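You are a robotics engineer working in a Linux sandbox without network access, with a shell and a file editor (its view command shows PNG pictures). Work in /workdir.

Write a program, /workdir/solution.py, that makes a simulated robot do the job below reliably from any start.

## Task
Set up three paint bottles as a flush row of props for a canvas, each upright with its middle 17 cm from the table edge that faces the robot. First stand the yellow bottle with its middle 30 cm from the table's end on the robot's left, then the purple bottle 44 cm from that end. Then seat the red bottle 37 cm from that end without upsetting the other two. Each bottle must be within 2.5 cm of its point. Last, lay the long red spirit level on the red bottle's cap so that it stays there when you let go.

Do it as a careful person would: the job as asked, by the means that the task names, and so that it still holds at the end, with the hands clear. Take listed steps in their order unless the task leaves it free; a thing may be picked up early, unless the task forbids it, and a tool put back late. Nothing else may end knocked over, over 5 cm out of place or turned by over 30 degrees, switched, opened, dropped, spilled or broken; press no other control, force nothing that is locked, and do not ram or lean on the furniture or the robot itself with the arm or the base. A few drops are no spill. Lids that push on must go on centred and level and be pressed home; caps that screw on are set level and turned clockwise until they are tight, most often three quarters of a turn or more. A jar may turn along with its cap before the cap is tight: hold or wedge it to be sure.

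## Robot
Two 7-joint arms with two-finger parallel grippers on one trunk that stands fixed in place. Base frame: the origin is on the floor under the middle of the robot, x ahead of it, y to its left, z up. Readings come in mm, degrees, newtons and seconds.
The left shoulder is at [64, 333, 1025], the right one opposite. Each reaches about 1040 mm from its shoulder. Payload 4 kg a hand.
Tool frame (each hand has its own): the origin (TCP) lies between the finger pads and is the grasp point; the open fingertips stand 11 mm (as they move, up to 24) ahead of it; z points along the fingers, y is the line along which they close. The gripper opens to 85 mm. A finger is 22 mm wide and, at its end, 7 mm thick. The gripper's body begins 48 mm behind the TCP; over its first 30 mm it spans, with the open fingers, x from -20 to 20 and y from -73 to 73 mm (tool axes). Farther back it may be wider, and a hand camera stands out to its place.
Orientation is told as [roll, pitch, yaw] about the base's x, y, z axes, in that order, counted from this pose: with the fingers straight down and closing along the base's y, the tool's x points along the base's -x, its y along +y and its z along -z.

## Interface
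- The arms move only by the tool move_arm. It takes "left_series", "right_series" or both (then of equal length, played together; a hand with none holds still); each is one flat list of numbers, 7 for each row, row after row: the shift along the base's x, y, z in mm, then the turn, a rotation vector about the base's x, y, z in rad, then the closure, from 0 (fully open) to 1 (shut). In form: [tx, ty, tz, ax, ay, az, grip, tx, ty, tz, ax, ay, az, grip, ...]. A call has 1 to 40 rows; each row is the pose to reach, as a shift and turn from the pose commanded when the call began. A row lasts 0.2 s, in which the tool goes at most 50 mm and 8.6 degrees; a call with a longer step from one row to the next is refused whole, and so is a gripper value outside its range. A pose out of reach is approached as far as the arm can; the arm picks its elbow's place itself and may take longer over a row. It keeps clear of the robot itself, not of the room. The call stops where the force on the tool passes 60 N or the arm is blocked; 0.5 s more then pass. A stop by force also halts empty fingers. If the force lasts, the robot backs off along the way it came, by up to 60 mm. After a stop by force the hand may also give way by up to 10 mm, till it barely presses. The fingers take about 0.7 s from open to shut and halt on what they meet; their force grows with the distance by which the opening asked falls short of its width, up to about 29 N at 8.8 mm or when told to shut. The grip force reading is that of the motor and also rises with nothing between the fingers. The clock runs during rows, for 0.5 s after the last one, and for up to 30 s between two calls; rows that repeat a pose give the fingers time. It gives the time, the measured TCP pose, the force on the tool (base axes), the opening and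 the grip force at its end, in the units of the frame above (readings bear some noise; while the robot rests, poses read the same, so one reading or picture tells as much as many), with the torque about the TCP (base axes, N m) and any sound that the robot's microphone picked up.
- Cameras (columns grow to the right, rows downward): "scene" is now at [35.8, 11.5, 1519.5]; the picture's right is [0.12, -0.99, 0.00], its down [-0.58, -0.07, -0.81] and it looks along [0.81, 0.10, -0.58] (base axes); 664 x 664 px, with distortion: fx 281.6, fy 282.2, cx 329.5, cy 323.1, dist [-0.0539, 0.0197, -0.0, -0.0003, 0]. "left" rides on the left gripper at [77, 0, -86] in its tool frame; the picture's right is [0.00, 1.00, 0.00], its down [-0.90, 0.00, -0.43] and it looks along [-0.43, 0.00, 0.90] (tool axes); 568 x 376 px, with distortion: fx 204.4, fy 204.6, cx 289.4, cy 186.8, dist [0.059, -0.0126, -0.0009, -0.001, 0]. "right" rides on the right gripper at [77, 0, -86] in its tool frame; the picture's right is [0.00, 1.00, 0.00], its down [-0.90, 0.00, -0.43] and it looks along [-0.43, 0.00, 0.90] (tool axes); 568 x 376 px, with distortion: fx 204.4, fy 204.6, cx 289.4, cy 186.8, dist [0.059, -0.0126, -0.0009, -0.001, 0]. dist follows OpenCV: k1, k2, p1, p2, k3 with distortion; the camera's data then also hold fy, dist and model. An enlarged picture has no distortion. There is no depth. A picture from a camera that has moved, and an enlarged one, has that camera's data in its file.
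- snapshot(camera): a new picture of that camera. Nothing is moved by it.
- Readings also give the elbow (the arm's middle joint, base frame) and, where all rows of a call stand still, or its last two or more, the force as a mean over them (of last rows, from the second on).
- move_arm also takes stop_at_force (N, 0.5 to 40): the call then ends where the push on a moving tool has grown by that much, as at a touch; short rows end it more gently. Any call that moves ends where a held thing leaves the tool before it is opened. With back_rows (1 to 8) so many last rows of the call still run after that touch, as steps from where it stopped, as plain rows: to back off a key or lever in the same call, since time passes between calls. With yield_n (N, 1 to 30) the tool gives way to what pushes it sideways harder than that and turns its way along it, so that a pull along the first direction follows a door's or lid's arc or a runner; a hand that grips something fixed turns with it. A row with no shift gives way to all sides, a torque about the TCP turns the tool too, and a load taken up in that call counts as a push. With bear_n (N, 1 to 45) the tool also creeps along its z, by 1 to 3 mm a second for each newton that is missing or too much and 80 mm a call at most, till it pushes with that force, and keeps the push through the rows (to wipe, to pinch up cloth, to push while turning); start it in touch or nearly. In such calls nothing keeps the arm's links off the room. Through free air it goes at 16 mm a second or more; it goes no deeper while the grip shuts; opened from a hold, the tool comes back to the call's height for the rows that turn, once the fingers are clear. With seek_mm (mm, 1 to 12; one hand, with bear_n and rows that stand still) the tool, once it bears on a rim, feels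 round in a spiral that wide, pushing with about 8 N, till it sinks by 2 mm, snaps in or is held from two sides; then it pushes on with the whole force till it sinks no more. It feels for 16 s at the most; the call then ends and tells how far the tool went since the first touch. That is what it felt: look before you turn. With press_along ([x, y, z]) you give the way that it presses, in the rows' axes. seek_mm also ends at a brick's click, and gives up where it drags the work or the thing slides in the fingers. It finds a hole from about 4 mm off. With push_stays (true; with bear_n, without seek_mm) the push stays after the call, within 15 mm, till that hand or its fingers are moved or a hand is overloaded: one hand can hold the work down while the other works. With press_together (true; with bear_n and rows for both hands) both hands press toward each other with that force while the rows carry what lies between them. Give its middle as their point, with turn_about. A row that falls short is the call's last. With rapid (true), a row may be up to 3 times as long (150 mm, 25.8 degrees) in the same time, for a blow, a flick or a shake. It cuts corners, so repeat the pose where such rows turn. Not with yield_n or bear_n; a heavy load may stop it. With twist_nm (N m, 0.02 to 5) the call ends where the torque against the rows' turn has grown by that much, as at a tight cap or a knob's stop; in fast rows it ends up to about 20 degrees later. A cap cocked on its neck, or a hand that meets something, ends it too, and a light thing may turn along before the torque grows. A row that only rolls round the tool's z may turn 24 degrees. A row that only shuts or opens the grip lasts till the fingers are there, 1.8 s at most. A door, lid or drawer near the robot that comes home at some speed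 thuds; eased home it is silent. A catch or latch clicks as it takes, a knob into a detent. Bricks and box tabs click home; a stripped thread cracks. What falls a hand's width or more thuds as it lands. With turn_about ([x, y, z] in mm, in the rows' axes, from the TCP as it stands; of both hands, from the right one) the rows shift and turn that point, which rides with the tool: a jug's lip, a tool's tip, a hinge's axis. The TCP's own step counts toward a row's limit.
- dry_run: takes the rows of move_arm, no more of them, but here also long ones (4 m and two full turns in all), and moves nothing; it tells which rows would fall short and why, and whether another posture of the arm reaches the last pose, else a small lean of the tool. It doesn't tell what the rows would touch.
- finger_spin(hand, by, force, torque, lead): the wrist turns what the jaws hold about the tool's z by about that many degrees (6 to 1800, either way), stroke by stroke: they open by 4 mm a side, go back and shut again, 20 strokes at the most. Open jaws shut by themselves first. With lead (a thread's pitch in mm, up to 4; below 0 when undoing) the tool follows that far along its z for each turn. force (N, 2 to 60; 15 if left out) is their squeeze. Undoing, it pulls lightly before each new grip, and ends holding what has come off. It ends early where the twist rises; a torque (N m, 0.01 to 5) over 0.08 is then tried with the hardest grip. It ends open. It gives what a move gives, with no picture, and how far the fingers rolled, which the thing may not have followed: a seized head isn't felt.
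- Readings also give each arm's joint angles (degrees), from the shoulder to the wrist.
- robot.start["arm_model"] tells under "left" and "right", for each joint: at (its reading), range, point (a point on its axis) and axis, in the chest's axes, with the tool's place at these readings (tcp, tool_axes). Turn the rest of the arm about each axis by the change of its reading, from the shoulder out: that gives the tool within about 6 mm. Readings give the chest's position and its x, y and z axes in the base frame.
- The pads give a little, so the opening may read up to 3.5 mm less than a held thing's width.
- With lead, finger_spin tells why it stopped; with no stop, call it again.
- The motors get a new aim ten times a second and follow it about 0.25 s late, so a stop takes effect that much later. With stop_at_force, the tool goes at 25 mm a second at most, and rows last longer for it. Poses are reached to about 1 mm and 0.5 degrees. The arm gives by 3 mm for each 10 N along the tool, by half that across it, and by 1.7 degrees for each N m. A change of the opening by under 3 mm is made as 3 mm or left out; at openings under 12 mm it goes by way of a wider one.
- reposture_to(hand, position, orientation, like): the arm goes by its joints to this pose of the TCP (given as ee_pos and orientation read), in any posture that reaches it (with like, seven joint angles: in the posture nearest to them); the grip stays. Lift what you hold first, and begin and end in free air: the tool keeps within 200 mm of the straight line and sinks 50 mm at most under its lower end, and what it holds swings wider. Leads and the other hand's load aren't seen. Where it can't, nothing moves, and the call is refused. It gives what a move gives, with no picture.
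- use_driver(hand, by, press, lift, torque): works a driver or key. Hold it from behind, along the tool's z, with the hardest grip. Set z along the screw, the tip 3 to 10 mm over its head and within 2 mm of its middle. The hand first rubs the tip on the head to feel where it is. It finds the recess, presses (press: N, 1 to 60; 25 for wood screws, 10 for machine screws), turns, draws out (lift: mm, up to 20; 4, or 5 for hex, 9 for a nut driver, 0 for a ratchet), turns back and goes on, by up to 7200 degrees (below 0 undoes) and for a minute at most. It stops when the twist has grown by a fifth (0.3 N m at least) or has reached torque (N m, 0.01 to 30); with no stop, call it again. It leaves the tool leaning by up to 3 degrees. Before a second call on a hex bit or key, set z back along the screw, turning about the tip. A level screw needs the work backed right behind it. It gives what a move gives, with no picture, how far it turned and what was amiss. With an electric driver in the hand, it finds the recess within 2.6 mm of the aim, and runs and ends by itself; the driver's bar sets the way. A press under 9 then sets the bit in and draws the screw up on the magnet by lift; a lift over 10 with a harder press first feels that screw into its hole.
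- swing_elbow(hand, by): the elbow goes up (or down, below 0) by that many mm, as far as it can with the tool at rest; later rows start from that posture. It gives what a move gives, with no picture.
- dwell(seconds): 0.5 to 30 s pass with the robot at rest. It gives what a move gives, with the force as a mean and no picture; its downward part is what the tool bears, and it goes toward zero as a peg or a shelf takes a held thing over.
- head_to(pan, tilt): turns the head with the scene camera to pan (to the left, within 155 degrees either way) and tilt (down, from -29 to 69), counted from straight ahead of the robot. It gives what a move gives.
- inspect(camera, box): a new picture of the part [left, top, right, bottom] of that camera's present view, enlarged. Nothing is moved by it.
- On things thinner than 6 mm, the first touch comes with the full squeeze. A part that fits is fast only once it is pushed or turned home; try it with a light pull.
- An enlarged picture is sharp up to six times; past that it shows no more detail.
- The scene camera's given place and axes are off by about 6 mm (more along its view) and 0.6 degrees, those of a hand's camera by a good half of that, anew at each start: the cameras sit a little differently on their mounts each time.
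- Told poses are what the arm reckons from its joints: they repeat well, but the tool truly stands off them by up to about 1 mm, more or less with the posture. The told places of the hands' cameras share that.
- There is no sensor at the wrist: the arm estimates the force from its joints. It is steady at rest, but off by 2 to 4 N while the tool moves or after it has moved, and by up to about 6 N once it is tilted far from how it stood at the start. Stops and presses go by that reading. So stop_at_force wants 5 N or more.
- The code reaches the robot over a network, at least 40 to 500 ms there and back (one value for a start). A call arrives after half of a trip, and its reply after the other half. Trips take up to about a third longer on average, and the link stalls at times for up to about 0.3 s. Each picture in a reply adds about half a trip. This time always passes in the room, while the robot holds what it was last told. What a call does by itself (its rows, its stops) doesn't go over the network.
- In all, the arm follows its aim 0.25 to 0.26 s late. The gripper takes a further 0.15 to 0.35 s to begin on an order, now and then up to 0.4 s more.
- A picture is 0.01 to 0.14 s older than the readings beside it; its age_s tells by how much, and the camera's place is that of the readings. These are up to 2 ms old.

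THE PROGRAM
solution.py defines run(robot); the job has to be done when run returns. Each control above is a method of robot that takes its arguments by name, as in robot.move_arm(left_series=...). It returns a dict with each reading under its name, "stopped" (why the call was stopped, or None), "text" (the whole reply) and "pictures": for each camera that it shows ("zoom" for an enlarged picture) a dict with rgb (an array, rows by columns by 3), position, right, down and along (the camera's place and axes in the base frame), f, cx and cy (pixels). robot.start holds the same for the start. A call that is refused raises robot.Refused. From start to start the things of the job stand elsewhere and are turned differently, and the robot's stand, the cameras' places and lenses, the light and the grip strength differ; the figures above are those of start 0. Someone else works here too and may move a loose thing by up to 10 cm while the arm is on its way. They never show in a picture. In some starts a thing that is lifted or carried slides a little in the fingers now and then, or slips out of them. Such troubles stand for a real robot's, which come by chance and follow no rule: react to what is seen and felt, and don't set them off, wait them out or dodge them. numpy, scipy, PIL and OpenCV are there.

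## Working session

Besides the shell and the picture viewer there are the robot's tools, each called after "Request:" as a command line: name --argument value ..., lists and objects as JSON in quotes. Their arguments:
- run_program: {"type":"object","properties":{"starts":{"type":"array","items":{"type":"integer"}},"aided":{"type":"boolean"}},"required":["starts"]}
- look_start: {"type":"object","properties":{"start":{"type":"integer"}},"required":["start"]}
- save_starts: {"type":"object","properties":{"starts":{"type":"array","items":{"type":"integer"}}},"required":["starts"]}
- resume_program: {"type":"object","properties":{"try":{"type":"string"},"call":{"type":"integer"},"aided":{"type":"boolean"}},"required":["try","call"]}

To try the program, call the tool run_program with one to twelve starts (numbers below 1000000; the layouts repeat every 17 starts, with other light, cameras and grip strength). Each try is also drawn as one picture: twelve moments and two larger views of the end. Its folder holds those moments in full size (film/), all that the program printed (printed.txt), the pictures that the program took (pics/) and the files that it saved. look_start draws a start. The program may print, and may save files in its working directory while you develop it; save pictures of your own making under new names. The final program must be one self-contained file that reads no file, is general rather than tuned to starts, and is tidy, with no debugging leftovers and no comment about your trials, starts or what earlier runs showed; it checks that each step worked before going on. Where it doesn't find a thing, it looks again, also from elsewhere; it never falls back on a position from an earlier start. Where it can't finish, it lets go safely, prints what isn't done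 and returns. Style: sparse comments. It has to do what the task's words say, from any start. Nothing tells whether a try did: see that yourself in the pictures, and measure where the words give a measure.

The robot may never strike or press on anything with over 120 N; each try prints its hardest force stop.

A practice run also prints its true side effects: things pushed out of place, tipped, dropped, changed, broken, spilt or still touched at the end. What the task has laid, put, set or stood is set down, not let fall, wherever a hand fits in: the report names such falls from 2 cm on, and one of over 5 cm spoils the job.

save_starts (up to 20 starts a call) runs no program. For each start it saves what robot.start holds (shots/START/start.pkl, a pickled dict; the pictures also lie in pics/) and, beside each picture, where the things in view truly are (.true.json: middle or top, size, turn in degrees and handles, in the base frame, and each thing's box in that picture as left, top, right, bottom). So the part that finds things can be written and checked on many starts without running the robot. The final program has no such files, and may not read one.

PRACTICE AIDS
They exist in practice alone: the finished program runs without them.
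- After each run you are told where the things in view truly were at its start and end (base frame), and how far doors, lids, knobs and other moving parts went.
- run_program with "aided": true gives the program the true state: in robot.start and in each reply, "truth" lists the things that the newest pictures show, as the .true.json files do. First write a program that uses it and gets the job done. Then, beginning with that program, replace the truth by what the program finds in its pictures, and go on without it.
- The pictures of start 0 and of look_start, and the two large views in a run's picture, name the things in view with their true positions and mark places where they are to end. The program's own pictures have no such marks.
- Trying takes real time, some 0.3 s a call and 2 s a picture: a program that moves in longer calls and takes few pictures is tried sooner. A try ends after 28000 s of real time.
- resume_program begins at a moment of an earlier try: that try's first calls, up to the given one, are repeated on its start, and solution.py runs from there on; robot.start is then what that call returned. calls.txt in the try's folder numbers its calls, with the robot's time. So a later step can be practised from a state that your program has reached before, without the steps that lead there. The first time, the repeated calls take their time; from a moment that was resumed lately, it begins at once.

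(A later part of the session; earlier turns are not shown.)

View /workdir/v/a.jpg

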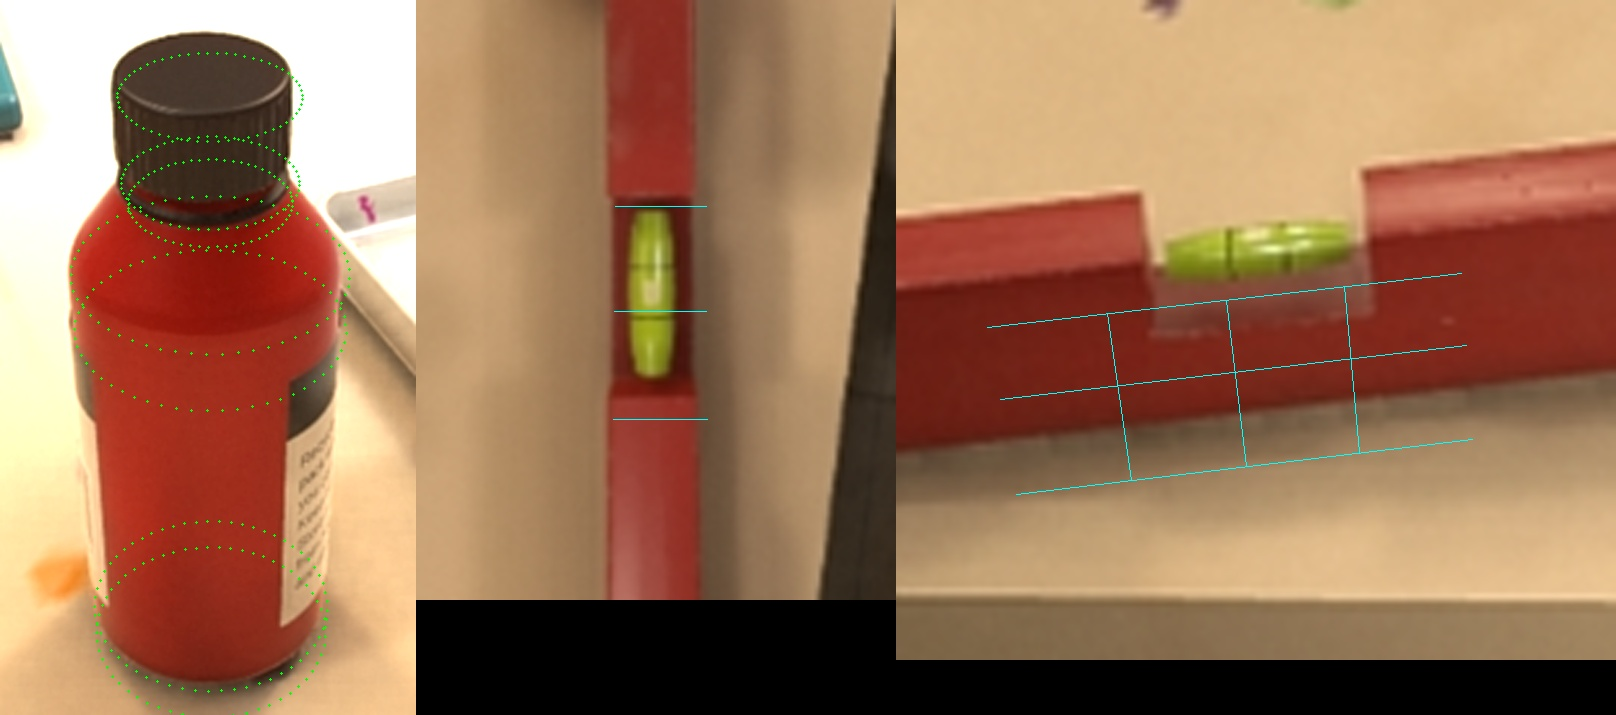

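```bash
cd /workdir; mkdir -p src; cat > src/a_geom.py <<'EOF'
"""Stand three paint bottles in a row and balance a spirit level on the middle one."""
import itertools

import cv2
import numpy as np
from scipy.spatial.transform import Rotation

UP = np.array([0.0, 0.0, 1.0])
TOOL_AT_ZERO = np.diag([-1.0, 1.0, -1.0])
SIDE = {"left": 1, "right": -1}
FULL_OPENING = 85.0

ROW_DEPTH = 170.0
ROW = {"yellow": 300.0, "purple": 440.0, "red": 370.0}
FINGER_ROOM = {"yellow": -4.0, "purple": 4.0, "red": 0.0}

BOTTLE_RADIUS, BOTTLE_HEIGHT, CAP_RADIUS = 24.5, 126.0, 14.7
BOTTLE_GRIP_HEIGHT = 84.0
LEVEL_HALF = np.array([225.0, 11.0, 26.0])


class Trouble(Exception):
    """A step failed and may be tried again after a new look."""


def unit(v):
    return v / np.linalg.norm(v)


def direction(heading):
    return np.array([np.cos(np.radians(heading)), np.sin(np.radians(heading)), 0.0])


def heading_of(v):
    return np.degrees(np.arctan2(v[1], v[0]))


def wrap(angle, period=360.0):
    return (angle + period / 2) % period - period / 2


def turn(axis, degrees):
    return Rotation.from_rotvec(np.radians(degrees) * np.asarray(axis, float)).as_matrix()


def apart(a, b):
    return float(np.hypot(*(a - b)[:2]))


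class Pose:
    def __init__(self, p, axes=np.eye(3)):
        self.p, self.axes = np.array(p, float), np.array(axes, float)

    def __matmul__(self, other):
        return Pose(self.place(other.p), self.axes @ other.axes)

    def inverse(self):
        return Pose(-self.p @ self.axes, self.axes.T)

    def place(self, points):
        return np.asarray(points, float) @ self.axes.T + self.p

    def local(self, points):
        return (points - self.p) @ self.axes

    def moved(self, shift):
        return Pose(self.p + shift, self.axes)

    def raised(self, height):
        return self.moved(height * UP)

    def backed(self, distance):
        return self.moved(-distance * self.axes[:, 2])

    def turn_to(self, other):
        return Rotation.from_matrix(other.axes @ self.axes.T).as_rotvec()

    def toward(self, other, share):
        spin = Rotation.from_rotvec(share * self.turn_to(other)).as_matrix()
        return Pose(self.p + share * (other.p - self.p), spin @ self.axes)

    def steps_to(self, other, mm, degrees):
        count = max(np.linalg.norm(other.p - self.p) / mm,
                    np.degrees(np.linalg.norm(self.turn_to(other))) / degrees)
        return max(1, int(np.ceil(count)))


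def tool_pose(p, heading, pitch):
    """Fingers point `pitch` degrees below `heading` and close sideways; the camera is on top."""
    z = np.cos(np.radians(pitch)) * direction(heading) - np.sin(np.radians(pitch)) * UP
    y = direction(heading - 90)
    return Pose(p, np.column_stack([np.cross(y, z), y, z]))


def ring(radius, height, count=16):
    a = np.linspace(0, 2 * np.pi, count, endpoint=False)
    return np.column_stack([radius * np.cos(a), radius * np.sin(a), np.full(count, float(height))])


def lattice(xs, ys, zs):
    return np.array(list(itertools.product(xs, ys, zs)), float)


def hand_parts(opening):
    """Convex pieces of the hand, as points in the tool frame. The two fingertips come first."""
    half = opening / 2
    joint = -77.5 + np.sqrt(57.5 ** 2 - (half - 5.5) ** 2)
    tip = joint + 44.5

    def link(side, width, outline):
        corners = np.array(outline + outline[:1], float)
        edge = np.vstack([np.linspace(a, b, 4, endpoint=False) for a, b in zip(corners, corners[1:])])
        return np.array([(x, side * y, z) for x in (-width, 0, width) for y, z in edge])

    outlines = [(11, [(half, tip), (half + 7.5, tip), (half + 13, joint + 6), (half, joint + 6)]),
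                (14, [(half + 2, joint + 4), (half + 28, joint - 1), (half + 31, joint - 8), (68, -80), (30, -88)]),
                (20, [(half + 2, joint), (half + 13, joint + 2), (20, -78), (7, -75)])]
    parts = [link(side, width, outline) for width, outline in outlines for side in (-1, 1)]
    parts.append(lattice((-20, 0, 20), (-18, -6, 6, 18), (-48, -75)))
    parts.append(np.vstack([ring(40, z) for z in (-78, -100, -120)]))
    parts.append(np.vstack([ring(48, z) for z in range(-140, -341, -25)]))
    parts.append(lattice((-60, -45), (-22, 0, 22), (-124, -104, -84)))
    parts.append(lattice((55, 100), (-22, 0, 22), (-110, -72)))
    parts.append(lattice((45, 78), (-50, 0, 50), (-150, -122)))
    return parts


def shoulder(hand):
    return np.array([60.0, 330.0 * SIDE[hand], 1025.0])


def reachable(hand, pose):
    arm = pose.backed(310).p - shoulder(hand)
    facing = heading_of(pose.axes[:, 1]) + 90
    twist = wrap(facing - heading_of(pose.p - shoulder(hand)))
    return 310 < np.linalg.norm(arm) < 716 and abs(twist) < 115


def box_distance(excess):
    return np.linalg.norm(np.maximum(excess, 0), axis=-1) + np.minimum(excess.max(axis=-1), 0)


class Bottle:
    """The frame's origin is the middle of the foot; z runs to the cap."""
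    width = 2 * BOTTLE_RADIUS
    surface = np.vstack([ring(BOTTLE_RADIUS, h) for h in (0, 23, 46, 69, 92)] + [ring(15, 110), ring(15, 126)])

    def __init__(self, pose, doubt=0.0):
        self.pose, self.doubt = pose, doubt

    @property
    def middle(self):
        return self.pose.place([0, 0, 62])

    @property
    def upright(self):
        return self.pose.axes[2, 2] > 0.9

    def distance(self, points):
        q = self.pose.local(points)
        radial, height = np.hypot(q[:, 0], q[:, 1]), q[:, 2]
        pieces = [np.column_stack([radial - r, np.abs(height - top / 2) - top / 2])
                  for r, top in ((BOTTLE_RADIUS, 93), (20, 100), (15, BOTTLE_HEIGHT))]
        return np.min([box_distance(piece) for piece in pieces], axis=0)


class Level:
    """The frame's origin is the level's middle; x runs along it, z to the vial's notch."""
    surface = lattice(np.linspace(-225, 225, 31), (-11, 11), (-26, 0, 26))

    def __init__(self, pose, doubt=0.0):
        self.pose, self.doubt = pose, doubt

    @property
    def middle(self):
        return self.pose.p

    @property
    def upright(self):
        return abs(self.pose.axes[2, 2]) > 0.7

    @property
    def width(self):
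        return 2 * LEVEL_HALF[1 if self.upright else 2]

    @property
    def half_height(self):
        return LEVEL_HALF[2 if self.upright else 1]

    def distance(self, points):
        return box_distance(np.abs(self.pose.local(points)) - LEVEL_HALF)


class Table:
    def __init__(self, corner, heading):
        self.corner, self.heading, self.height = np.array(corner, float), heading, corner[2]
        self.inward, self.rightward = direction(heading), direction(heading - 90)

    def point(self, depth, along):
        return self.corner + depth * self.inward + along * self.rightward

    def coordinates(self, p):
        return (p - self.corner) @ self.inward, (p - self.corner) @ self.rightward

    def goal(self, colour):
        return self.point(ROW_DEPTH, ROW[colour] + FINGER_ROOM[colour])


def clearance(points, path, things):
    """Least distance from `things` of tool-frame `points` moved along the poses of `path`."""
    poses = path[:1]
    for a, b in zip(path, path[1:]):
        count = a.steps_to(b, 12, 4)
        poses = poses + [a.toward(b, k / count) for k in range(1, count + 1)]
    cloud = np.vstack([pose.place(points) for pose in poses])
    least = 200.0
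    for thing in things:
        span = 280 if isinstance(thing, Level) else 120
        near = cloud[np.abs(cloud - thing.middle).max(axis=1) < span]
        if len(near):
            least = min(least, thing.distance(near).min())
    return least


def hand_clearance(opening, path, things):
    return clearance(np.vstack(hand_parts(opening)), path, things)


EOF
cat > src/c_arm.py <<'EOF'
class Slipped(Trouble):
    pass


class Arms:
    def __init__(self, robot):
        self.robot, self.state = robot, robot.start
        self.closure = {hand: 0.0 for hand in SIDE}
        self.held = {hand: None for hand in SIDE}

    def pose(self, hand):
        spin = Rotation.from_euler("xyz", self.state[hand + "_orientation"], degrees=True).as_matrix()
        return Pose(self.state[hand + "_ee_pos"], spin @ TOOL_AT_ZERO)

    def opening(self, hand):
        return self.state[hand + "_gripper_width"]

    def check_hold(self, hand):
        if self.held[hand] and self.opening(hand) < self.held[hand] - 12:
            self.held[hand] = None
            raise Slipped("it slipped out of the fingers")

    def play(self, hand, poses, **options):
        start, rows = self.pose(hand), []
        for pose in poses:
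            rows += [*(pose.p - start.p), *start.turn_to(pose), self.closure[hand]]
        self.state = self.robot.move_arm(**{hand + "_series": [float(v) for v in rows]}, **options)
        self.check_hold(hand)
        return self.state["stopped"]

    def move(self, hand, *path, speed=40.0):
        """Go through the poses of `path` on straight legs; `speed` is in mm a row."""
        for goal in path:
            for _ in range(4):
                start = self.pose(hand)
                count = start.steps_to(goal, speed / 1.5, min(8.0, speed / 4) / 1.5)
                shares = np.arange(1, count + 1) / count
                poses = [start.toward(goal, s * s * (3 - 2 * s)) for s in shares[:40]]
                stopped = self.play(hand, poses)
                if stopped and self.held[hand]:
                    self.wait(hand, 0.5)
                if stopped:
                    raise Trouble(stopped)
                if self.pose(hand).steps_to(goal, 4, 2) == 1:
                    break
            else:
                raise Trouble("the arm can't reach a pose")

    def wait(self, hand, seconds):
        self.state = self.robot.dwell(seconds=seconds)
        self.check_hold(hand)

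    def fingers(self, hand, opening):
        self.closure[hand] = float(np.clip(1 - opening / FULL_OPENING, 0, 1))
        self.held[hand] = None
        self.play(hand, [self.pose(hand)])

    def grip(self, hand, width):
        self.fingers(hand, 0)
        if abs(self.opening(hand) - width + 1) > 5:
            raise Trouble(f"the fingers closed to {self.opening(hand)} mm, not on {width} mm")
        self.held[hand] = width

    def touch(self, hand, shift, force=6.0):
        """Move slowly by `shift`; True if something was met on the way."""
        start = self.pose(hand)
        goal = start.moved(shift)
        count = start.steps_to(goal, 5, 8)
        return bool(self.play(hand, [start.toward(goal, (k + 1) / count) for k in range(count)],
                              stop_at_force=force))

    def rest_pose(self, hand):
        return tool_pose([440, 600 * SIDE[hand], 1210], 20 * SIDE[hand], 65)

    def unfold(self, hand):
        pose = self.rest_pose(hand)
        angles = Rotation.from_matrix(pose.axes @ TOOL_AT_ZERO).as_euler("xyz", degrees=True)
        self.state = self.robot.reposture_to(hand=hand, position=pose.p.tolist(), orientation=angles.tolist(),
                                             like=[-20, 10, 15, 80, -5, 70, 30])


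EOF
cat > src/d_job.py <<'EOF'
class Job:
    def __init__(self, robot):
        self.robot, self.arms = robot, Arms(robot)
        self.table, self.things = None, {}
        self.active = None

    def others(self, *names):
        return [thing for name, thing in self.things.items() if name not in names]

    # Free moves

    def travel(self, hand, goal):
        """Bring the empty hand to `goal`, over the things on the table; the other hand makes room."""
        if self.active not in (None, hand):
            self.park()
        self.active = hand
        start, opening = self.arms.pose(hand), self.arms.opening(hand)
        things = self.others()
        needed = min(40, hand_clearance(opening, [start], things), hand_clearance(opening, [goal], things)) - 3
        top = self.table.height + 240
        over = [pose.raised(max(0, top - pose.p[2])) for pose in (start, goal)]
        for k, pose in enumerate(over):
            while not reachable(hand, pose) and apart(pose.p, shoulder(hand)) > 600:
                over[k] = pose = pose.moved(-10 * direction(heading_of(pose.p - shoulder(hand))))
        near = apart(start.p, goal.p) < 130
        if near and hand_clearance(opening, [start, goal], things) > needed:
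            over = []
        self.arms.move(hand, *[pose for pose, end in zip(over, (start, goal)) if end.steps_to(pose, 5, 5) > 1])
        self.arms.move(hand, goal, speed=30 if goal.p[2] < top else 45)

    def park(self):
        if self.active:
            self.travel(self.active, self.arms.rest_pose(self.active))
        self.active = None

    def carry(self, hand, name, grip, end, lifts):
        """Take the held thing to above the tool pose `end`, no higher than is needed."""
        start, opening = self.arms.pose(hand), self.arms.opening(hand)
        points = np.vstack(hand_parts(opening) + [grip.place(self.things[name].surface)])
        things = self.others(name)
        sideways = [0 * UP] + [100 * direction(self.table.heading + a) for a in (0, 180, 40, -40)]
        routes = []
        for lift in lifts:
            over = end.raised(lift)
            first = start.raised(max(0, over.p[2] - start.p[2]))
            for offset in sideways:
                path = [first] + ([over.moved(offset)] if offset.any() else []) + [over]
                ends = min(clearance(points, [pose], things) for pose in (first, over))
                if all(reachable(hand, pose) for pose in path):
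                    room = clearance(points, path, things)
                    routes.append((min(room, 16) + min(room - ends + 3, 0) * (room < 16), path))
                    if routes[-1][0] >= 14:
                        break
            else:
                continue
            break
        if not routes or max(room for room, _ in routes) < 4:
            raise Trouble("no free way to carry it")
        path = max(routes, key=lambda route: route[0])[1]
        self.arms.move(hand, *path, speed=25)

    def set_down(self, hand, height):
        """Lower until the held thing bears; the tool is expected at `height` then."""
        gap = self.arms.pose(hand).p[2] - height
        if gap > 35:
            self.arms.move(hand, self.arms.pose(hand).raised(25 - gap), speed=12)
        for force in (6.0, 7.0, 8.0, 9.0):
            before = self.arms.pose(hand).p[2]
            met = self.arms.touch(hand, (height - 12 - before) * UP, force)
            now = self.arms.pose(hand).p[2]
            if not met:
                raise Trouble("nothing took the weight")
            if now < height + 3 or before - now < 2:
                return
        raise Trouble("it doesn't come to rest")

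    def let_go(self, hand, name, width):
        pose, things = self.arms.pose(hand), self.others(name)
        self.arms.fingers(hand, width + 7)
        way_out = [pose, pose.backed(95)]
        for extra in (24, 16):
            if hand_clearance(width + extra, way_out, things) > 8:
                self.arms.fingers(hand, min(FULL_OPENING, width + extra))
                break
        self.arms.move(hand, way_out[-1], speed=15)

    # Bottles

    def bottle_grasp(self, foot, heading, pitch):
        return tool_pose(foot + BOTTLE_GRIP_HEIGHT * UP - 4 * direction(heading), heading, pitch)

    def best_heading(self, hand, foot, pitch, opening, wish, things):
        best = (np.inf, None)
        for off in sorted(range(-70, 71, 7), key=abs):
            pose = self.bottle_grasp(foot, wish + off, pitch)
            if abs(off) / 7 >= best[0] or not all(reachable(hand, p) for p in (pose, pose.raised(60), pose.backed(95))):
                continue
            room = hand_clearance(opening, [pose, pose.backed(95)], things)
            cost = abs(off) / 7 + 2 * max(0, 18 - room)
            if room > 2 and cost < best[0]:
                best = (cost, wish + off)
        return best

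    def plan_bottle(self, name, goal):
        foot, things = self.things[name].pose.p, self.others(name)
        best = (np.inf, None)
        for hand in SIDE:
            radial = [heading_of(p - shoulder(hand)) for p in (foot, goal)]
            base = apart(foot, shoulder(hand)) / 25 - 3 * (hand == self.active)
            for pitch in range(48, 9, -4):
                cost = base + (48 - pitch) / 4
                if cost >= best[0]:
                    break
                pick = self.best_heading(hand, foot, pitch, FULL_OPENING, radial[0], things)
                if cost + pick[0] >= best[0]:
                    continue
                put = self.best_heading(hand, goal, pitch, Bottle.width + 7, (radial[1] + self.table.heading) / 2, things)
                if cost + pick[0] + put[0] < best[0]:
                    best = (cost + pick[0] + put[0], (hand, pitch, pick[1], put[1]))
        if best[1] is None:
            raise Trouble(f"no free grasp for the {name} bottle")
        return best[1]

    def move_bottle(self, name, goal):
        for _ in range(5):
            hand, pitch, heading, put_heading = self.plan_bottle(name, goal)
            planned = self.things[name].pose.p
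            self.travel(hand, self.bottle_grasp(planned, heading, pitch).backed(95))
            self.arms.fingers(hand, FULL_OPENING)
            if self.still_there(hand, name, planned, 25):
                planned = self.things[name].pose.p
                self.arms.move(hand, self.bottle_grasp(planned, heading, pitch).backed(55), speed=20)
                if self.still_there(hand, name, planned, 8):
                    break
                self.arms.move(hand, self.arms.pose(hand).backed(40), speed=20)
        else:
            raise Trouble(f"the {name} bottle doesn't stay put")
        bottle = self.things[name]
        self.arms.move(hand, self.bottle_grasp(bottle.pose.p, heading, pitch), speed=12)
        self.arms.grip(hand, bottle.width)
        grip = self.bottle_grasp(bottle.pose.p, heading, pitch).inverse() @ bottle.pose
        self.see_held(hand, name, grip)
        end = self.bottle_grasp(goal, put_heading, pitch)
        self.carry(hand, name, grip, end, (20, 45, 70, 100, 145))
        self.see_held(hand, name, grip)
        self.set_down(hand, end.p[2])
        self.things[name] = Bottle(Pose(goal), 5)
        self.let_go(hand, name, bottle.width)
        self.look(hand)

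    # Level

    def level_grasp(self, level, heading, pitch, shift):
        p = level.middle + shift * direction(heading)
        return tool_pose([p[0], p[1], level.middle[2] - level.half_height + (37 if level.upright else 24)], heading, pitch)

    def level_grasps(self, level, things, shifts):
        """Free grasps of `level` as (cost, hand, heading, pitch, shift), the best first."""
        found = []
        along = heading_of(level.pose.axes[:, 0])
        for heading, pitch, shift in itertools.product((along, along + 180), (62, 70, 78), shifts):
            pose = self.level_grasp(level, heading, pitch, shift)
            hands = [hand for hand in SIDE if reachable(hand, pose) and reachable(hand, pose.backed(100))]
            room = hand_clearance(level.width + 20, [pose, pose.backed(100)], things) if hands else 0
            for hand in hands if room > 4 else ():
                twist = abs(wrap(heading - heading_of(pose.p - shoulder(hand))))
                cost = 2 * max(0, 16 - room) + abs(shift) / 3 + (pitch - 62) / 4 + twist / 15
                found.append((cost + apart(pose.p, shoulder(hand)) / 100, hand, heading, pitch, shift))
        return sorted(found)

    def level_on(self, level, top, heading):
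        """The level as it would lie on the point `top`, turned so that `heading` is along it."""
        axes = turn(UP, heading) @ (np.eye(3) if level.upright else turn([1, 0, 0], 90))
        return Level(Pose(top + level.half_height * UP, axes))

    def plan_balance(self, level, cap, things):
        for cost, hand, heading, pitch, shift in self.level_grasps(level, things, (0, 12, -12, 24, -24, 36, -36)):
            for off in (0, 10, 20, 30, 40):
                put = self.table.heading - SIDE[hand] * off
                pose = self.level_grasp(self.level_on(level, cap, put), put, pitch, shift)
                lifted = self.level_grasp(level, heading, pitch, shift).raised(150)
                if all(reachable(hand, p) for p in (pose.raised(30), pose.backed(100), lifted)):
                    return cost, (hand, heading, pitch, shift, put)
        return np.inf, None

    def take_level(self, planner):
        for _ in range(5):
            plan = planner()
            if plan is None:
                raise Trouble("no free grasp for the level")
            hand, heading, pitch, shift = plan[:4]
            level = self.things["level"]
            self.travel(hand, self.level_grasp(level, heading, pitch, shift).backed(100))
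            self.arms.fingers(hand, FULL_OPENING)
            for back, limit in ((55, 25), (0, 8)):
                if not self.still_there(hand, "level", level.middle, limit):
                    break
                level = self.things["level"]
                change = wrap(heading_of(level.pose.axes[:, 0]) - heading, 180)
                if abs(change) > 10:
                    break
                heading += change
                if back:
                    self.arms.fingers(hand, level.width + 20)
                self.arms.move(hand, self.level_grasp(level, heading, pitch, shift).backed(back), speed=12)
            else:
                self.arms.grip(hand, level.width)
                return plan, self.level_grasp(level, heading, pitch, shift).inverse() @ level.pose
        raise Trouble("the level doesn't stay put")

    def plan_shift(self, row):
        """A grasp and a new place on the table from which the level can be taken once `row` stands."""
        level, things = self.things["level"], self.others("level")
        depth, along = self.table.coordinates(level.middle)
        grasps = self.level_grasps(level, things, (0, 20, -20, 40, -40, 70, -70, 110, -110, 150, -150))
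        for _, hand, heading, pitch, shift in grasps[:6]:
            put = heading + wrap(self.table.heading + 90 - heading, 180)
            for to_along, to_depth in itertools.product((np.clip(along, 250, 600), 370, 280, 480), (55, 40)):
                new = self.level_on(level, self.table.point(to_depth, to_along), put)
                pose = self.level_grasp(new, put, pitch, shift)
                if (reachable(hand, pose) and clearance(new.surface, [new.pose], things + row) > 25
                        and hand_clearance(level.width + 20, [pose, pose.backed(100)], things) > 10):
                    return hand, heading, pitch, shift, pose
        return None

    def shift_level(self, row):
        (hand, _, _, shift, end), grip = self.take_level(lambda: self.plan_shift(row))
        width = self.things["level"].width
        self.see_held(hand, "level", grip)
        self.carry(hand, "level", grip, end, (12, 150) if abs(shift) < 50 else (2,))
        self.set_down(hand, end.p[2])
        self.things["level"] = Level(self.arms.pose(hand) @ grip, 5)
        self.let_go(hand, "level", width)
        self.look(hand)

    def cap_top(self):
        return self.things["red"].pose.p + BOTTLE_HEIGHT * UP

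    def balance_level(self):
        (hand, _, pitch, shift, put), grip = self.take_level(
            lambda: self.plan_balance(self.things["level"], self.cap_top(), self.others("level"))[1])
        level = self.things["level"]
        self.see_held(hand, "level", grip)
        end = self.level_grasp(self.level_on(level, self.cap_top(), put), put, pitch, shift)
        aside = -45 * direction(put) + 35 * SIDE[hand] * direction(put + 90)
        self.carry(hand, "level", grip, end.moved(aside), (22,))
        grip = self.see_held(hand, "level", grip)
        end = self.level_grasp(self.level_on(level, self.cap_top(), put), put, pitch, shift)
        end = end.moved(self.cap_top() + level.half_height * UP - (end @ grip).p)
        self.arms.move(hand, end.raised(14), speed=12)
        self.see_held(hand, "level", grip)
        self.set_down(hand, end.p[2])
        self.see_held(hand, "level", grip)
        self.things["level"] = Level(self.arms.pose(hand) @ grip, 5)
        self.let_go(hand, "level", level.width)
        self.look(hand)

    def do(self):
        for hand in SIDE:
            self.arms.unfold(hand)
        self.survey()
        row = [Bottle(Pose(self.table.goal(name))) for name in ROW]
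        level = self.things["level"]
        cost, _ = self.plan_balance(level, self.table.goal("red") + BOTTLE_HEIGHT * UP, row + self.others("level", *ROW))
        print('level cost', cost)
        if cost > 30 or clearance(level.surface, [level.pose], row) < 15:
            self.shift_level(row)
        for name in ROW:
            self.move_bottle(name, self.table.goal(name))
        self.balance_level()
        self.park()
        self.overview()


EOF
cat > src/z_aided.py <<'EOF'
import json
NAMES={'yellow paint bottle':'yellow','violet paint bottle':'purple','red paint bottle':'red','spirit level':'level'}
class Spy:
    def __init__(s,robot): s.r=robot; s.start=robot.start; s.Refused=robot.Refused; s.n=0; s.last={}; s.truth=robot.start.get('truth')
    def __getattr__(s,k):
        f=getattr(s.r,k)
        def g(**kw):
            r=f(**kw); s.n+=1; s.truth=r.get('truth')
            if 'clock' in r and k not in('snapshot','inspect'):
                h=kw.get('hand') or ('right' if 'right_series' in kw else 'left')
                print(s.n,k,h,r['clock'],r[h+'_ee_pos'],r[h+'_orientation'],'w',r[h+'_gripper_width'],'F',r[h+'_ft_force'],'J',[round(j) for j in r[h+'_joint angles']],(r['stopped'] or '')[:110],[l for l in r['text'].split('\n') if 'sound' in l or 'short' in l or 'heard' in l])
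            for t in s.truth or []:
                if t['name'] in NAMES:
                    v=(t['centre'],t['yaw'],t['tilt'])
                    if s.last.get(t['name'])!=v: print('      T',NAMES[t['name']],*v)
                    s.last[t['name']]=v
            return r
        return g
class Aided(Job):
    def note(s,tag,cam,r):
        pic=r['pictures'][cam]
        s.k=getattr(s,'k',0)+1
        import pickle
        h=cam if cam in SIDE else 'left'
        pickle.dump(dict(tag=tag,cam=cam,pic=pic,truth=r.get('truth'),last=dict(s.robot.last),tool=(s.arms.pose(h).p,s.arms.pose(h).axes),opening=s.arms.opening(h),table=None if s.table is None else (s.table.corner,s.table.heading)),open(f'v{s.k:03d}_{tag}.pkl','wb'))
        for t in r['truth']:
            n=NAMES.get(t['name'])
            if n=='level': s.things[n]=Level(Pose(t['centre'],turn(UP,t['yaw'])))
            elif 'paint bottle' in t['name']: s.things[n or t['name']]=Bottle(Pose(np.array(t['centre'])-61*UP))
    def look(s,hand,tag='look'): s.note(tag,hand,s.robot.snapshot(camera=hand))
    def overview(s):
        s.robot.head_to(pan=0,tilt=42)
        p=s.robot.start['pictures']['scene']; f=p['f']
        r=s.robot.inspect(camera='scene',box=[int(p['cx']-.62*f),int(p['cy']-.62*f),int(p['cx']+.62*f),int(p['cy']+.62*f)])
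        s.note('scene','zoom',r); return r
    def survey(s):
        r=s.overview()
        t=[t for t in r['truth']+s.robot.start['truth'] if t['name']=='island front edge']
        if t:
            t=t[0]; h=t['yaw']+90
            s.table=Table(np.array(t['top'])-125*direction(h)+730*direction(h+90),h)
        else: s.table=Table([530,370,900],0); print('NO TABLE')
        for along in (150,480):
            s.travel('left',tool_pose(s.table.point(15,along)+300*UP,s.table.heading,65)); s.look('left','survey')
    def still_there(s,hand,name,p,limit):
        s.look(hand,'pre_'+name); return apart(s.things[name].middle,p)<limit
    def see_held(s,hand,name,grip):
        s.look(hand,'held_'+name); return s.arms.pose(hand).inverse()@s.things[name].pose
def run(robot):
    j=Aided(Spy(robot))
    try: j.do()
    except Trouble as e:
        print('TROUBLE',e); j.robot.dwell(seconds=2)
        j.look(j.active,'trouble'); j.overview()
EOF
cat src/a_geom.py src/c_arm.py src/d_job.py src/z_aided.py > solution.py; python3 -c "import solution"
```

```text
(no output)
```

Request:
run_program --starts '[0]' --aided true

```text
start 0: the program ran to its end; ended at 155 s after 88 calls; force stops 0; side effects: none; picture: runs/004_start0/film.png
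truly, at the start (base frame, mm): yellow paint bottle middle [754.0, 270.0, 961.0], turned -90.0 degrees; island front edge top [655.0, -310.0, 900.0], turned -90.0 degrees; violet paint bottle middle [709.0, -87.0, 961.0], turned -67.0 degrees; red paint bottle middle [927.0, -4.0, 961.0], turned 61.0 degrees; spirit level middle [592.0, 114.0, 926.0], turned 99.0 degrees; lid middle [927.0, -4.0, 1018.0], turned 61.0 degrees; lid middle [709.0, -87.0, 1018.0], turned -67.0 degrees
truly, at the end (base frame, mm): yellow paint bottle middle [701.0, 124.0, 961.0], turned -94.0 degrees; island front edge top [655.0, -310.0, 900.0], turned -90.0 degrees; violet paint bottle middle [702.0, -24.0, 961.0], turned -75.0 degrees; red paint bottle middle [701.0, 49.0, 961.0], turned 41.0 degrees; spirit level middle [701.0, 50.0, 1052.0], turned 180.0 degrees; lid middle [701.0, 49.0, 1018.0], turned 41.0 degrees
truly, parts that move: left island drawer slides from 0 (shut) to 400 (open) mm: 0 at the start, 0 to 0 on the way, 0 at the end
90, -22]  []
65 move_arm left 119.0 [585.0, 160.1, 1139.4] [0.2, 27.9, 99.0] w 73.1 F [1.1, -0.3, 1.8] J [9, 27, 11, 61, -33, 88, 82]  []
66 move_arm left 121.0 [584.4, 160.7, 1024.5] [-0.1, 28.1, 98.9] w 73.1 F [1.4, -0.2, -1.2] J [8, 29, 8, 79, -34, 71, 92]  []
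67 move_arm left 122.3 [584.2, 160.5, 1025.5] [-0.4, 28.1, 98.7] w 85.3 F [1.6, -1.1, -0.2] J [8, 28, 8, 79, -34, 70, 92]  []
69 move_arm left 124.6 [584.2, 160.4, 1025.5] [-0.4, 28.1, 98.7] w 42.0 F [1.5, -1.1, -0.2] J [8, 28, 8, 79, -34, 70, 92]  []
70 move_arm left 126.4 [587.9, 139.9, 985.8] [0.3, 28.0, 99.0] w 42.0 F [1.0, -1.5, 0.3] J [11, 32, 9, 82, -36, 65, 93]  []
72 move_arm left 128.8 [591.8, 113.6, 936.9] [-0.1, 28.1, 99.3] w 42.0 F [0.3, -1.6, 0.8] J [12, 35, 7, 86, -38, 57, 94]  []
73 move_arm left 130.7 [591.9, 113.9, 937.1] [-0.2, 28.1, 99.3] w 22.0 F [-0.1, -1.6, 1.4] J [12, 35, 7, 86, -38, 57, 94]  []
      T level [591.0, 114.0, 926.0] 99.0 0
75 move_arm left 133.5 [592.2, 113.9, 1084.7] [-0.1, 28.1, 99.3] w 22.0 F [0.5, -0.8, -5.7] J [14, 28, 10, 68, -33, 78, 81]  []
      T level [592.0, 114.0, 1074.0] 99.0 0
76 move_arm left 138.1 [655.9, 83.6, 1084.7] [0.2, 28.0, 180.0] w 22.0 F [1.7, -1.7, -5.8] J [51, 31, 40, 69, -13, 59, -15]  []
      T level [656.0, 84.0, 1074.0] 180.0 0
      T level [656.0, 83.0, 1074.0] 180.0 0
78 move_arm left 140.7 [701.1, 49.9, 1077.1] [0.2, 28.0, -180.0] w 22.0 F [1.0, -1.0, -4.7] J [46, 40, 38, 56, -16, 64, -17]  []
      T level [701.0, 50.0, 1066.0] 180.0 0
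80 move_arm left 142.9 [701.3, 49.6, 1063.2] [0.1, 27.9, 180.0] w 22.0 F [-0.4, -2.2, -2.1] J [46, 40, 38, 58, -16, 62, -17] stopped in row 6 (left hand): the force on the tool changed by as much as was asked; the commanded pose now li []
      T level [701.0, 50.0, 1052.0] 180.0 0
      T red [701.0, 49.0, 962.0] 41.0 0
82 move_arm left 144.4 [701.6, 50.0, 1063.5] [-0.2, 28.0, 179.9] w 28.4 F [0.0, -1.7, -0.5] J [46, 40, 38, 57, -15, 62, -17]  []
      T red [701.0, 49.0, 961.0] 41.0 0
83 move_arm left 145.7 [701.6, 49.9, 1063.3] [-0.2, 28.0, 179.8] w 46.4 F [-0.3, -1.8, -0.5] J [46, 40, 38, 57, -15, 62, -17]  []
84 move_arm left 148.4 [656.5, 50.0, 1147.7] [-0.2, 28.0, 179.8] w 46.4 F [1.7, -1.0, 1.0] J [49, 34, 39, 53, -12, 73, -19]  []
86 move_arm left 153.4 [439.5, 599.7, 1209.0] [0.3, 24.8, -159.9] w 46.4 F [1.1, -1.1, -0.3] J [19, 6, 71, 79, -19, 78, 31]  []
87 head_to left 154.7 [439.4, 599.8, 1209.2] [0.2, 24.8, -159.8] w 46.4 F [1.5, -1.5, -0.2] J [19, 6, 71, 79, -19, 78, 31]  []
```

View /workdir/runs/004_start0/film.png

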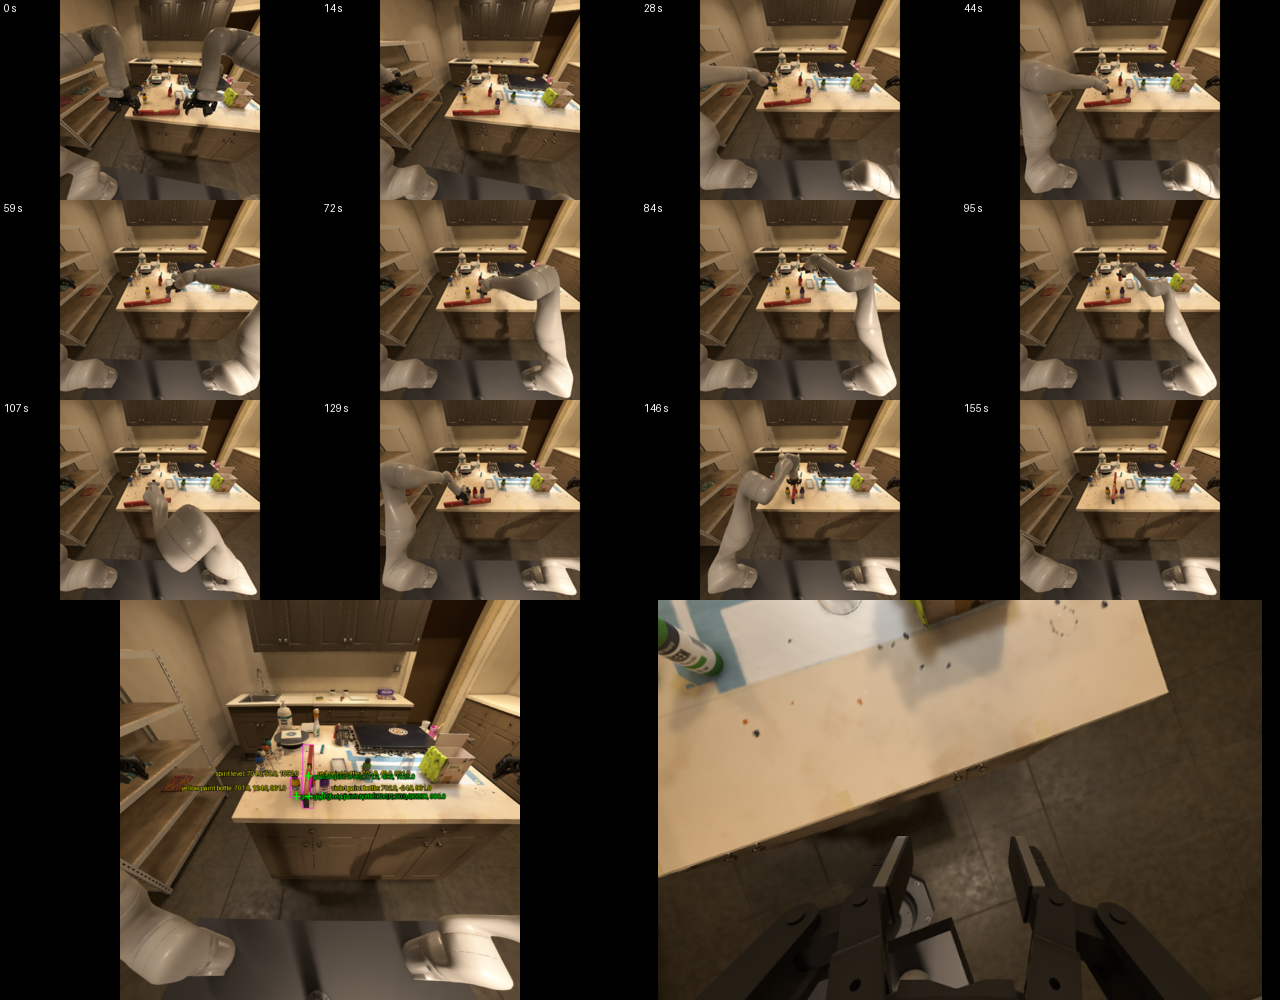

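```bash
cd /workdir; ls runs/004_start0 | tr '\n' ' '; ls *.pkl 2>/dev/null | head -3; cut -c1-170 runs/004_start0/printed.txt | grep -v "^ " | sed -n '1,52p' | awk 'NR%3==0'
```

```text
calls.txt film film.png pics printed.txt solution.py v001_scene.pkl v002_survey.pkl v003_survey.pkl v004_pre_yellow.pkl v005_pre_yellow.pkl v006_held_yellow.pkl v007_held_yellow.pkl v008_look.pkl v009_pre_purple.pkl v010_pre_purple.pkl v011_held_purple.pkl v012_held_purple.pkl v013_look.pkl v014_pre_red.pkl v015_pre_red.pkl v016_held_red.pkl v017_held_red.pkl v018_look.pkl v019_pre_level.pkl v020_pre_level.pkl v021_held_level.pkl v022_held_level.pkl v023_held_level.pkl v024_held_level.pkl v025_look.pkl v026_scene.pkl 3 head_to left 15.5 [440.4, 599.8, 1210.4] [0.0, 25.0, -160.3] w 85.3 F [1.7, -0.2, 0.8] J [-20, 4, 24, 78, -12, 76, 24]  []
level cost 9.668583920792283
11 move_arm left 28.8 [687.2, 275.8, 1055.1] [-0.1, 42.0, 174.7] w 85.3 F [-0.4, -1.5, -0.3] J [-2, 20, -9, 96, 8, 22, -6]  []
16 move_arm left 35.2 [749.8, 270.1, 984.5] [-0.1, 42.1, 174.8] w 47.6 F [0.2, -1.5, -0.4] J [1, 32, -6, 91, 10, 16, -8]  []
21 move_arm left 41.6 [696.9, 125.2, 984.5] [0.1, 42.1, 171.3] w 47.6 F [0.9, -0.9, 0.6] J [28, 29, 9, 95, 15, 15, -26] stopped in row 7 (left hand): the force on the too
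24 move_arm left 47.0 [633.9, 135.0, 1054.3] [0.1, 42.1, 171.3] w 73.1 F [0.9, -2.2, -0.2] J [32, 17, 10, 100, 16, 23, -27]  []
28 move_arm right 57.8 [645.9, -110.9, 1139.3] [0.0, 41.9, -159.5] w 85.3 F [-2.4, 2.1, -2.2] J [16, 15, -6, 86, 3, 37, -2]  []
32 move_arm right 62.1 [671.3, -101.2, 1024.7] [0.2, 42.3, -159.3] w 85.3 F [-2.6, 1.8, -1.5] J [18, 24, -4, 96, 5, 18, -4]  []
37 move_arm right 68.3 [704.6, -89.3, 1004.5] [-0.1, 41.8, -159.5] w 47.6 F [-1.4, 1.8, -5.0] J [18, 30, -4, 90, 5, 19, -4]  []
41 move_arm right 74.0 [697.0, -24.8, 983.9] [-0.1, 42.2, -167.2] w 56.3 F [-0.2, 2.0, -1.4] J [40, 34, 16, 87, 9, 19, -25]  []
45 move_arm right 81.2 [634.4, -38.8, 1140.1] [-0.1, 42.2, -167.3] w 73.1 F [-2.4, 1.8, -3.4] J [45, 19, 17, 82, 10, 40, -24]  []
48 move_arm right 86.8 [850.4, -32.2, 1040.2] [-0.4, 54.3, -159.8] w 85.3 F [0.4, 2.8, -1.8] J [21, 45, 1, 64, -3, 17, 2]  []
53 move_arm right 93.1 [922.9, -5.6, 983.6] [0.1, 54.0, -159.0] w 46.7 F [-2.3, 2.9, -2.7] J [21, 60, 1, 43, -3, 23, 2]  []
58 move_arm right 101.0 [696.3, 49.4, 1009.0] [-0.1, 53.8, -178.9] w 46.7 F [-0.6, 3.3, -3.3] J [70, 46, 48, 82, 6, 20, -49]  []
61 move_arm right 107.3 [619.1, 47.2, 1039.3] [-0.3, 54.0, -178.9] w 56.3 F [0.9, 1.2, -3.5] J [84, 40, 57, 92, 8, 20, -52]  []
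65 move_arm left 119.0 [585.0, 160.1, 1139.4] [0.2, 27.9, 99.0] w 73.1 F [1.1, -0.3, 1.8] J [9, 27, 11, 61, -33, 88, 82]  []
69 move_arm left 124.6 [584.2, 160.4, 1025.5] [-0.4, 28.1, 98.7] w 42.0 F [1.5, -1.1, -0.2] J [8, 28, 8, 79, -34, 70, 92]  []
```

```bash
cd /workdir; python3 - <<'EOF'
s=open('src/z_aided.py').read()
s=s.replace("import json\n","import json\nLOG=None\ndef log(*a):\n    global LOG\n    LOG=LOG or open('log.txt','w'); print(*a,file=LOG,flush=True)\n")
s=s.replace("print(s.n,k","log(s.n,k").replace("print('      T'","log('      T'")
open('src/z_aided.py','w').write(s)
EOF
cat src/a_geom.py src/c_arm.py src/d_job.py src/z_aided.py > solution.py
```

```text
(no output)
```

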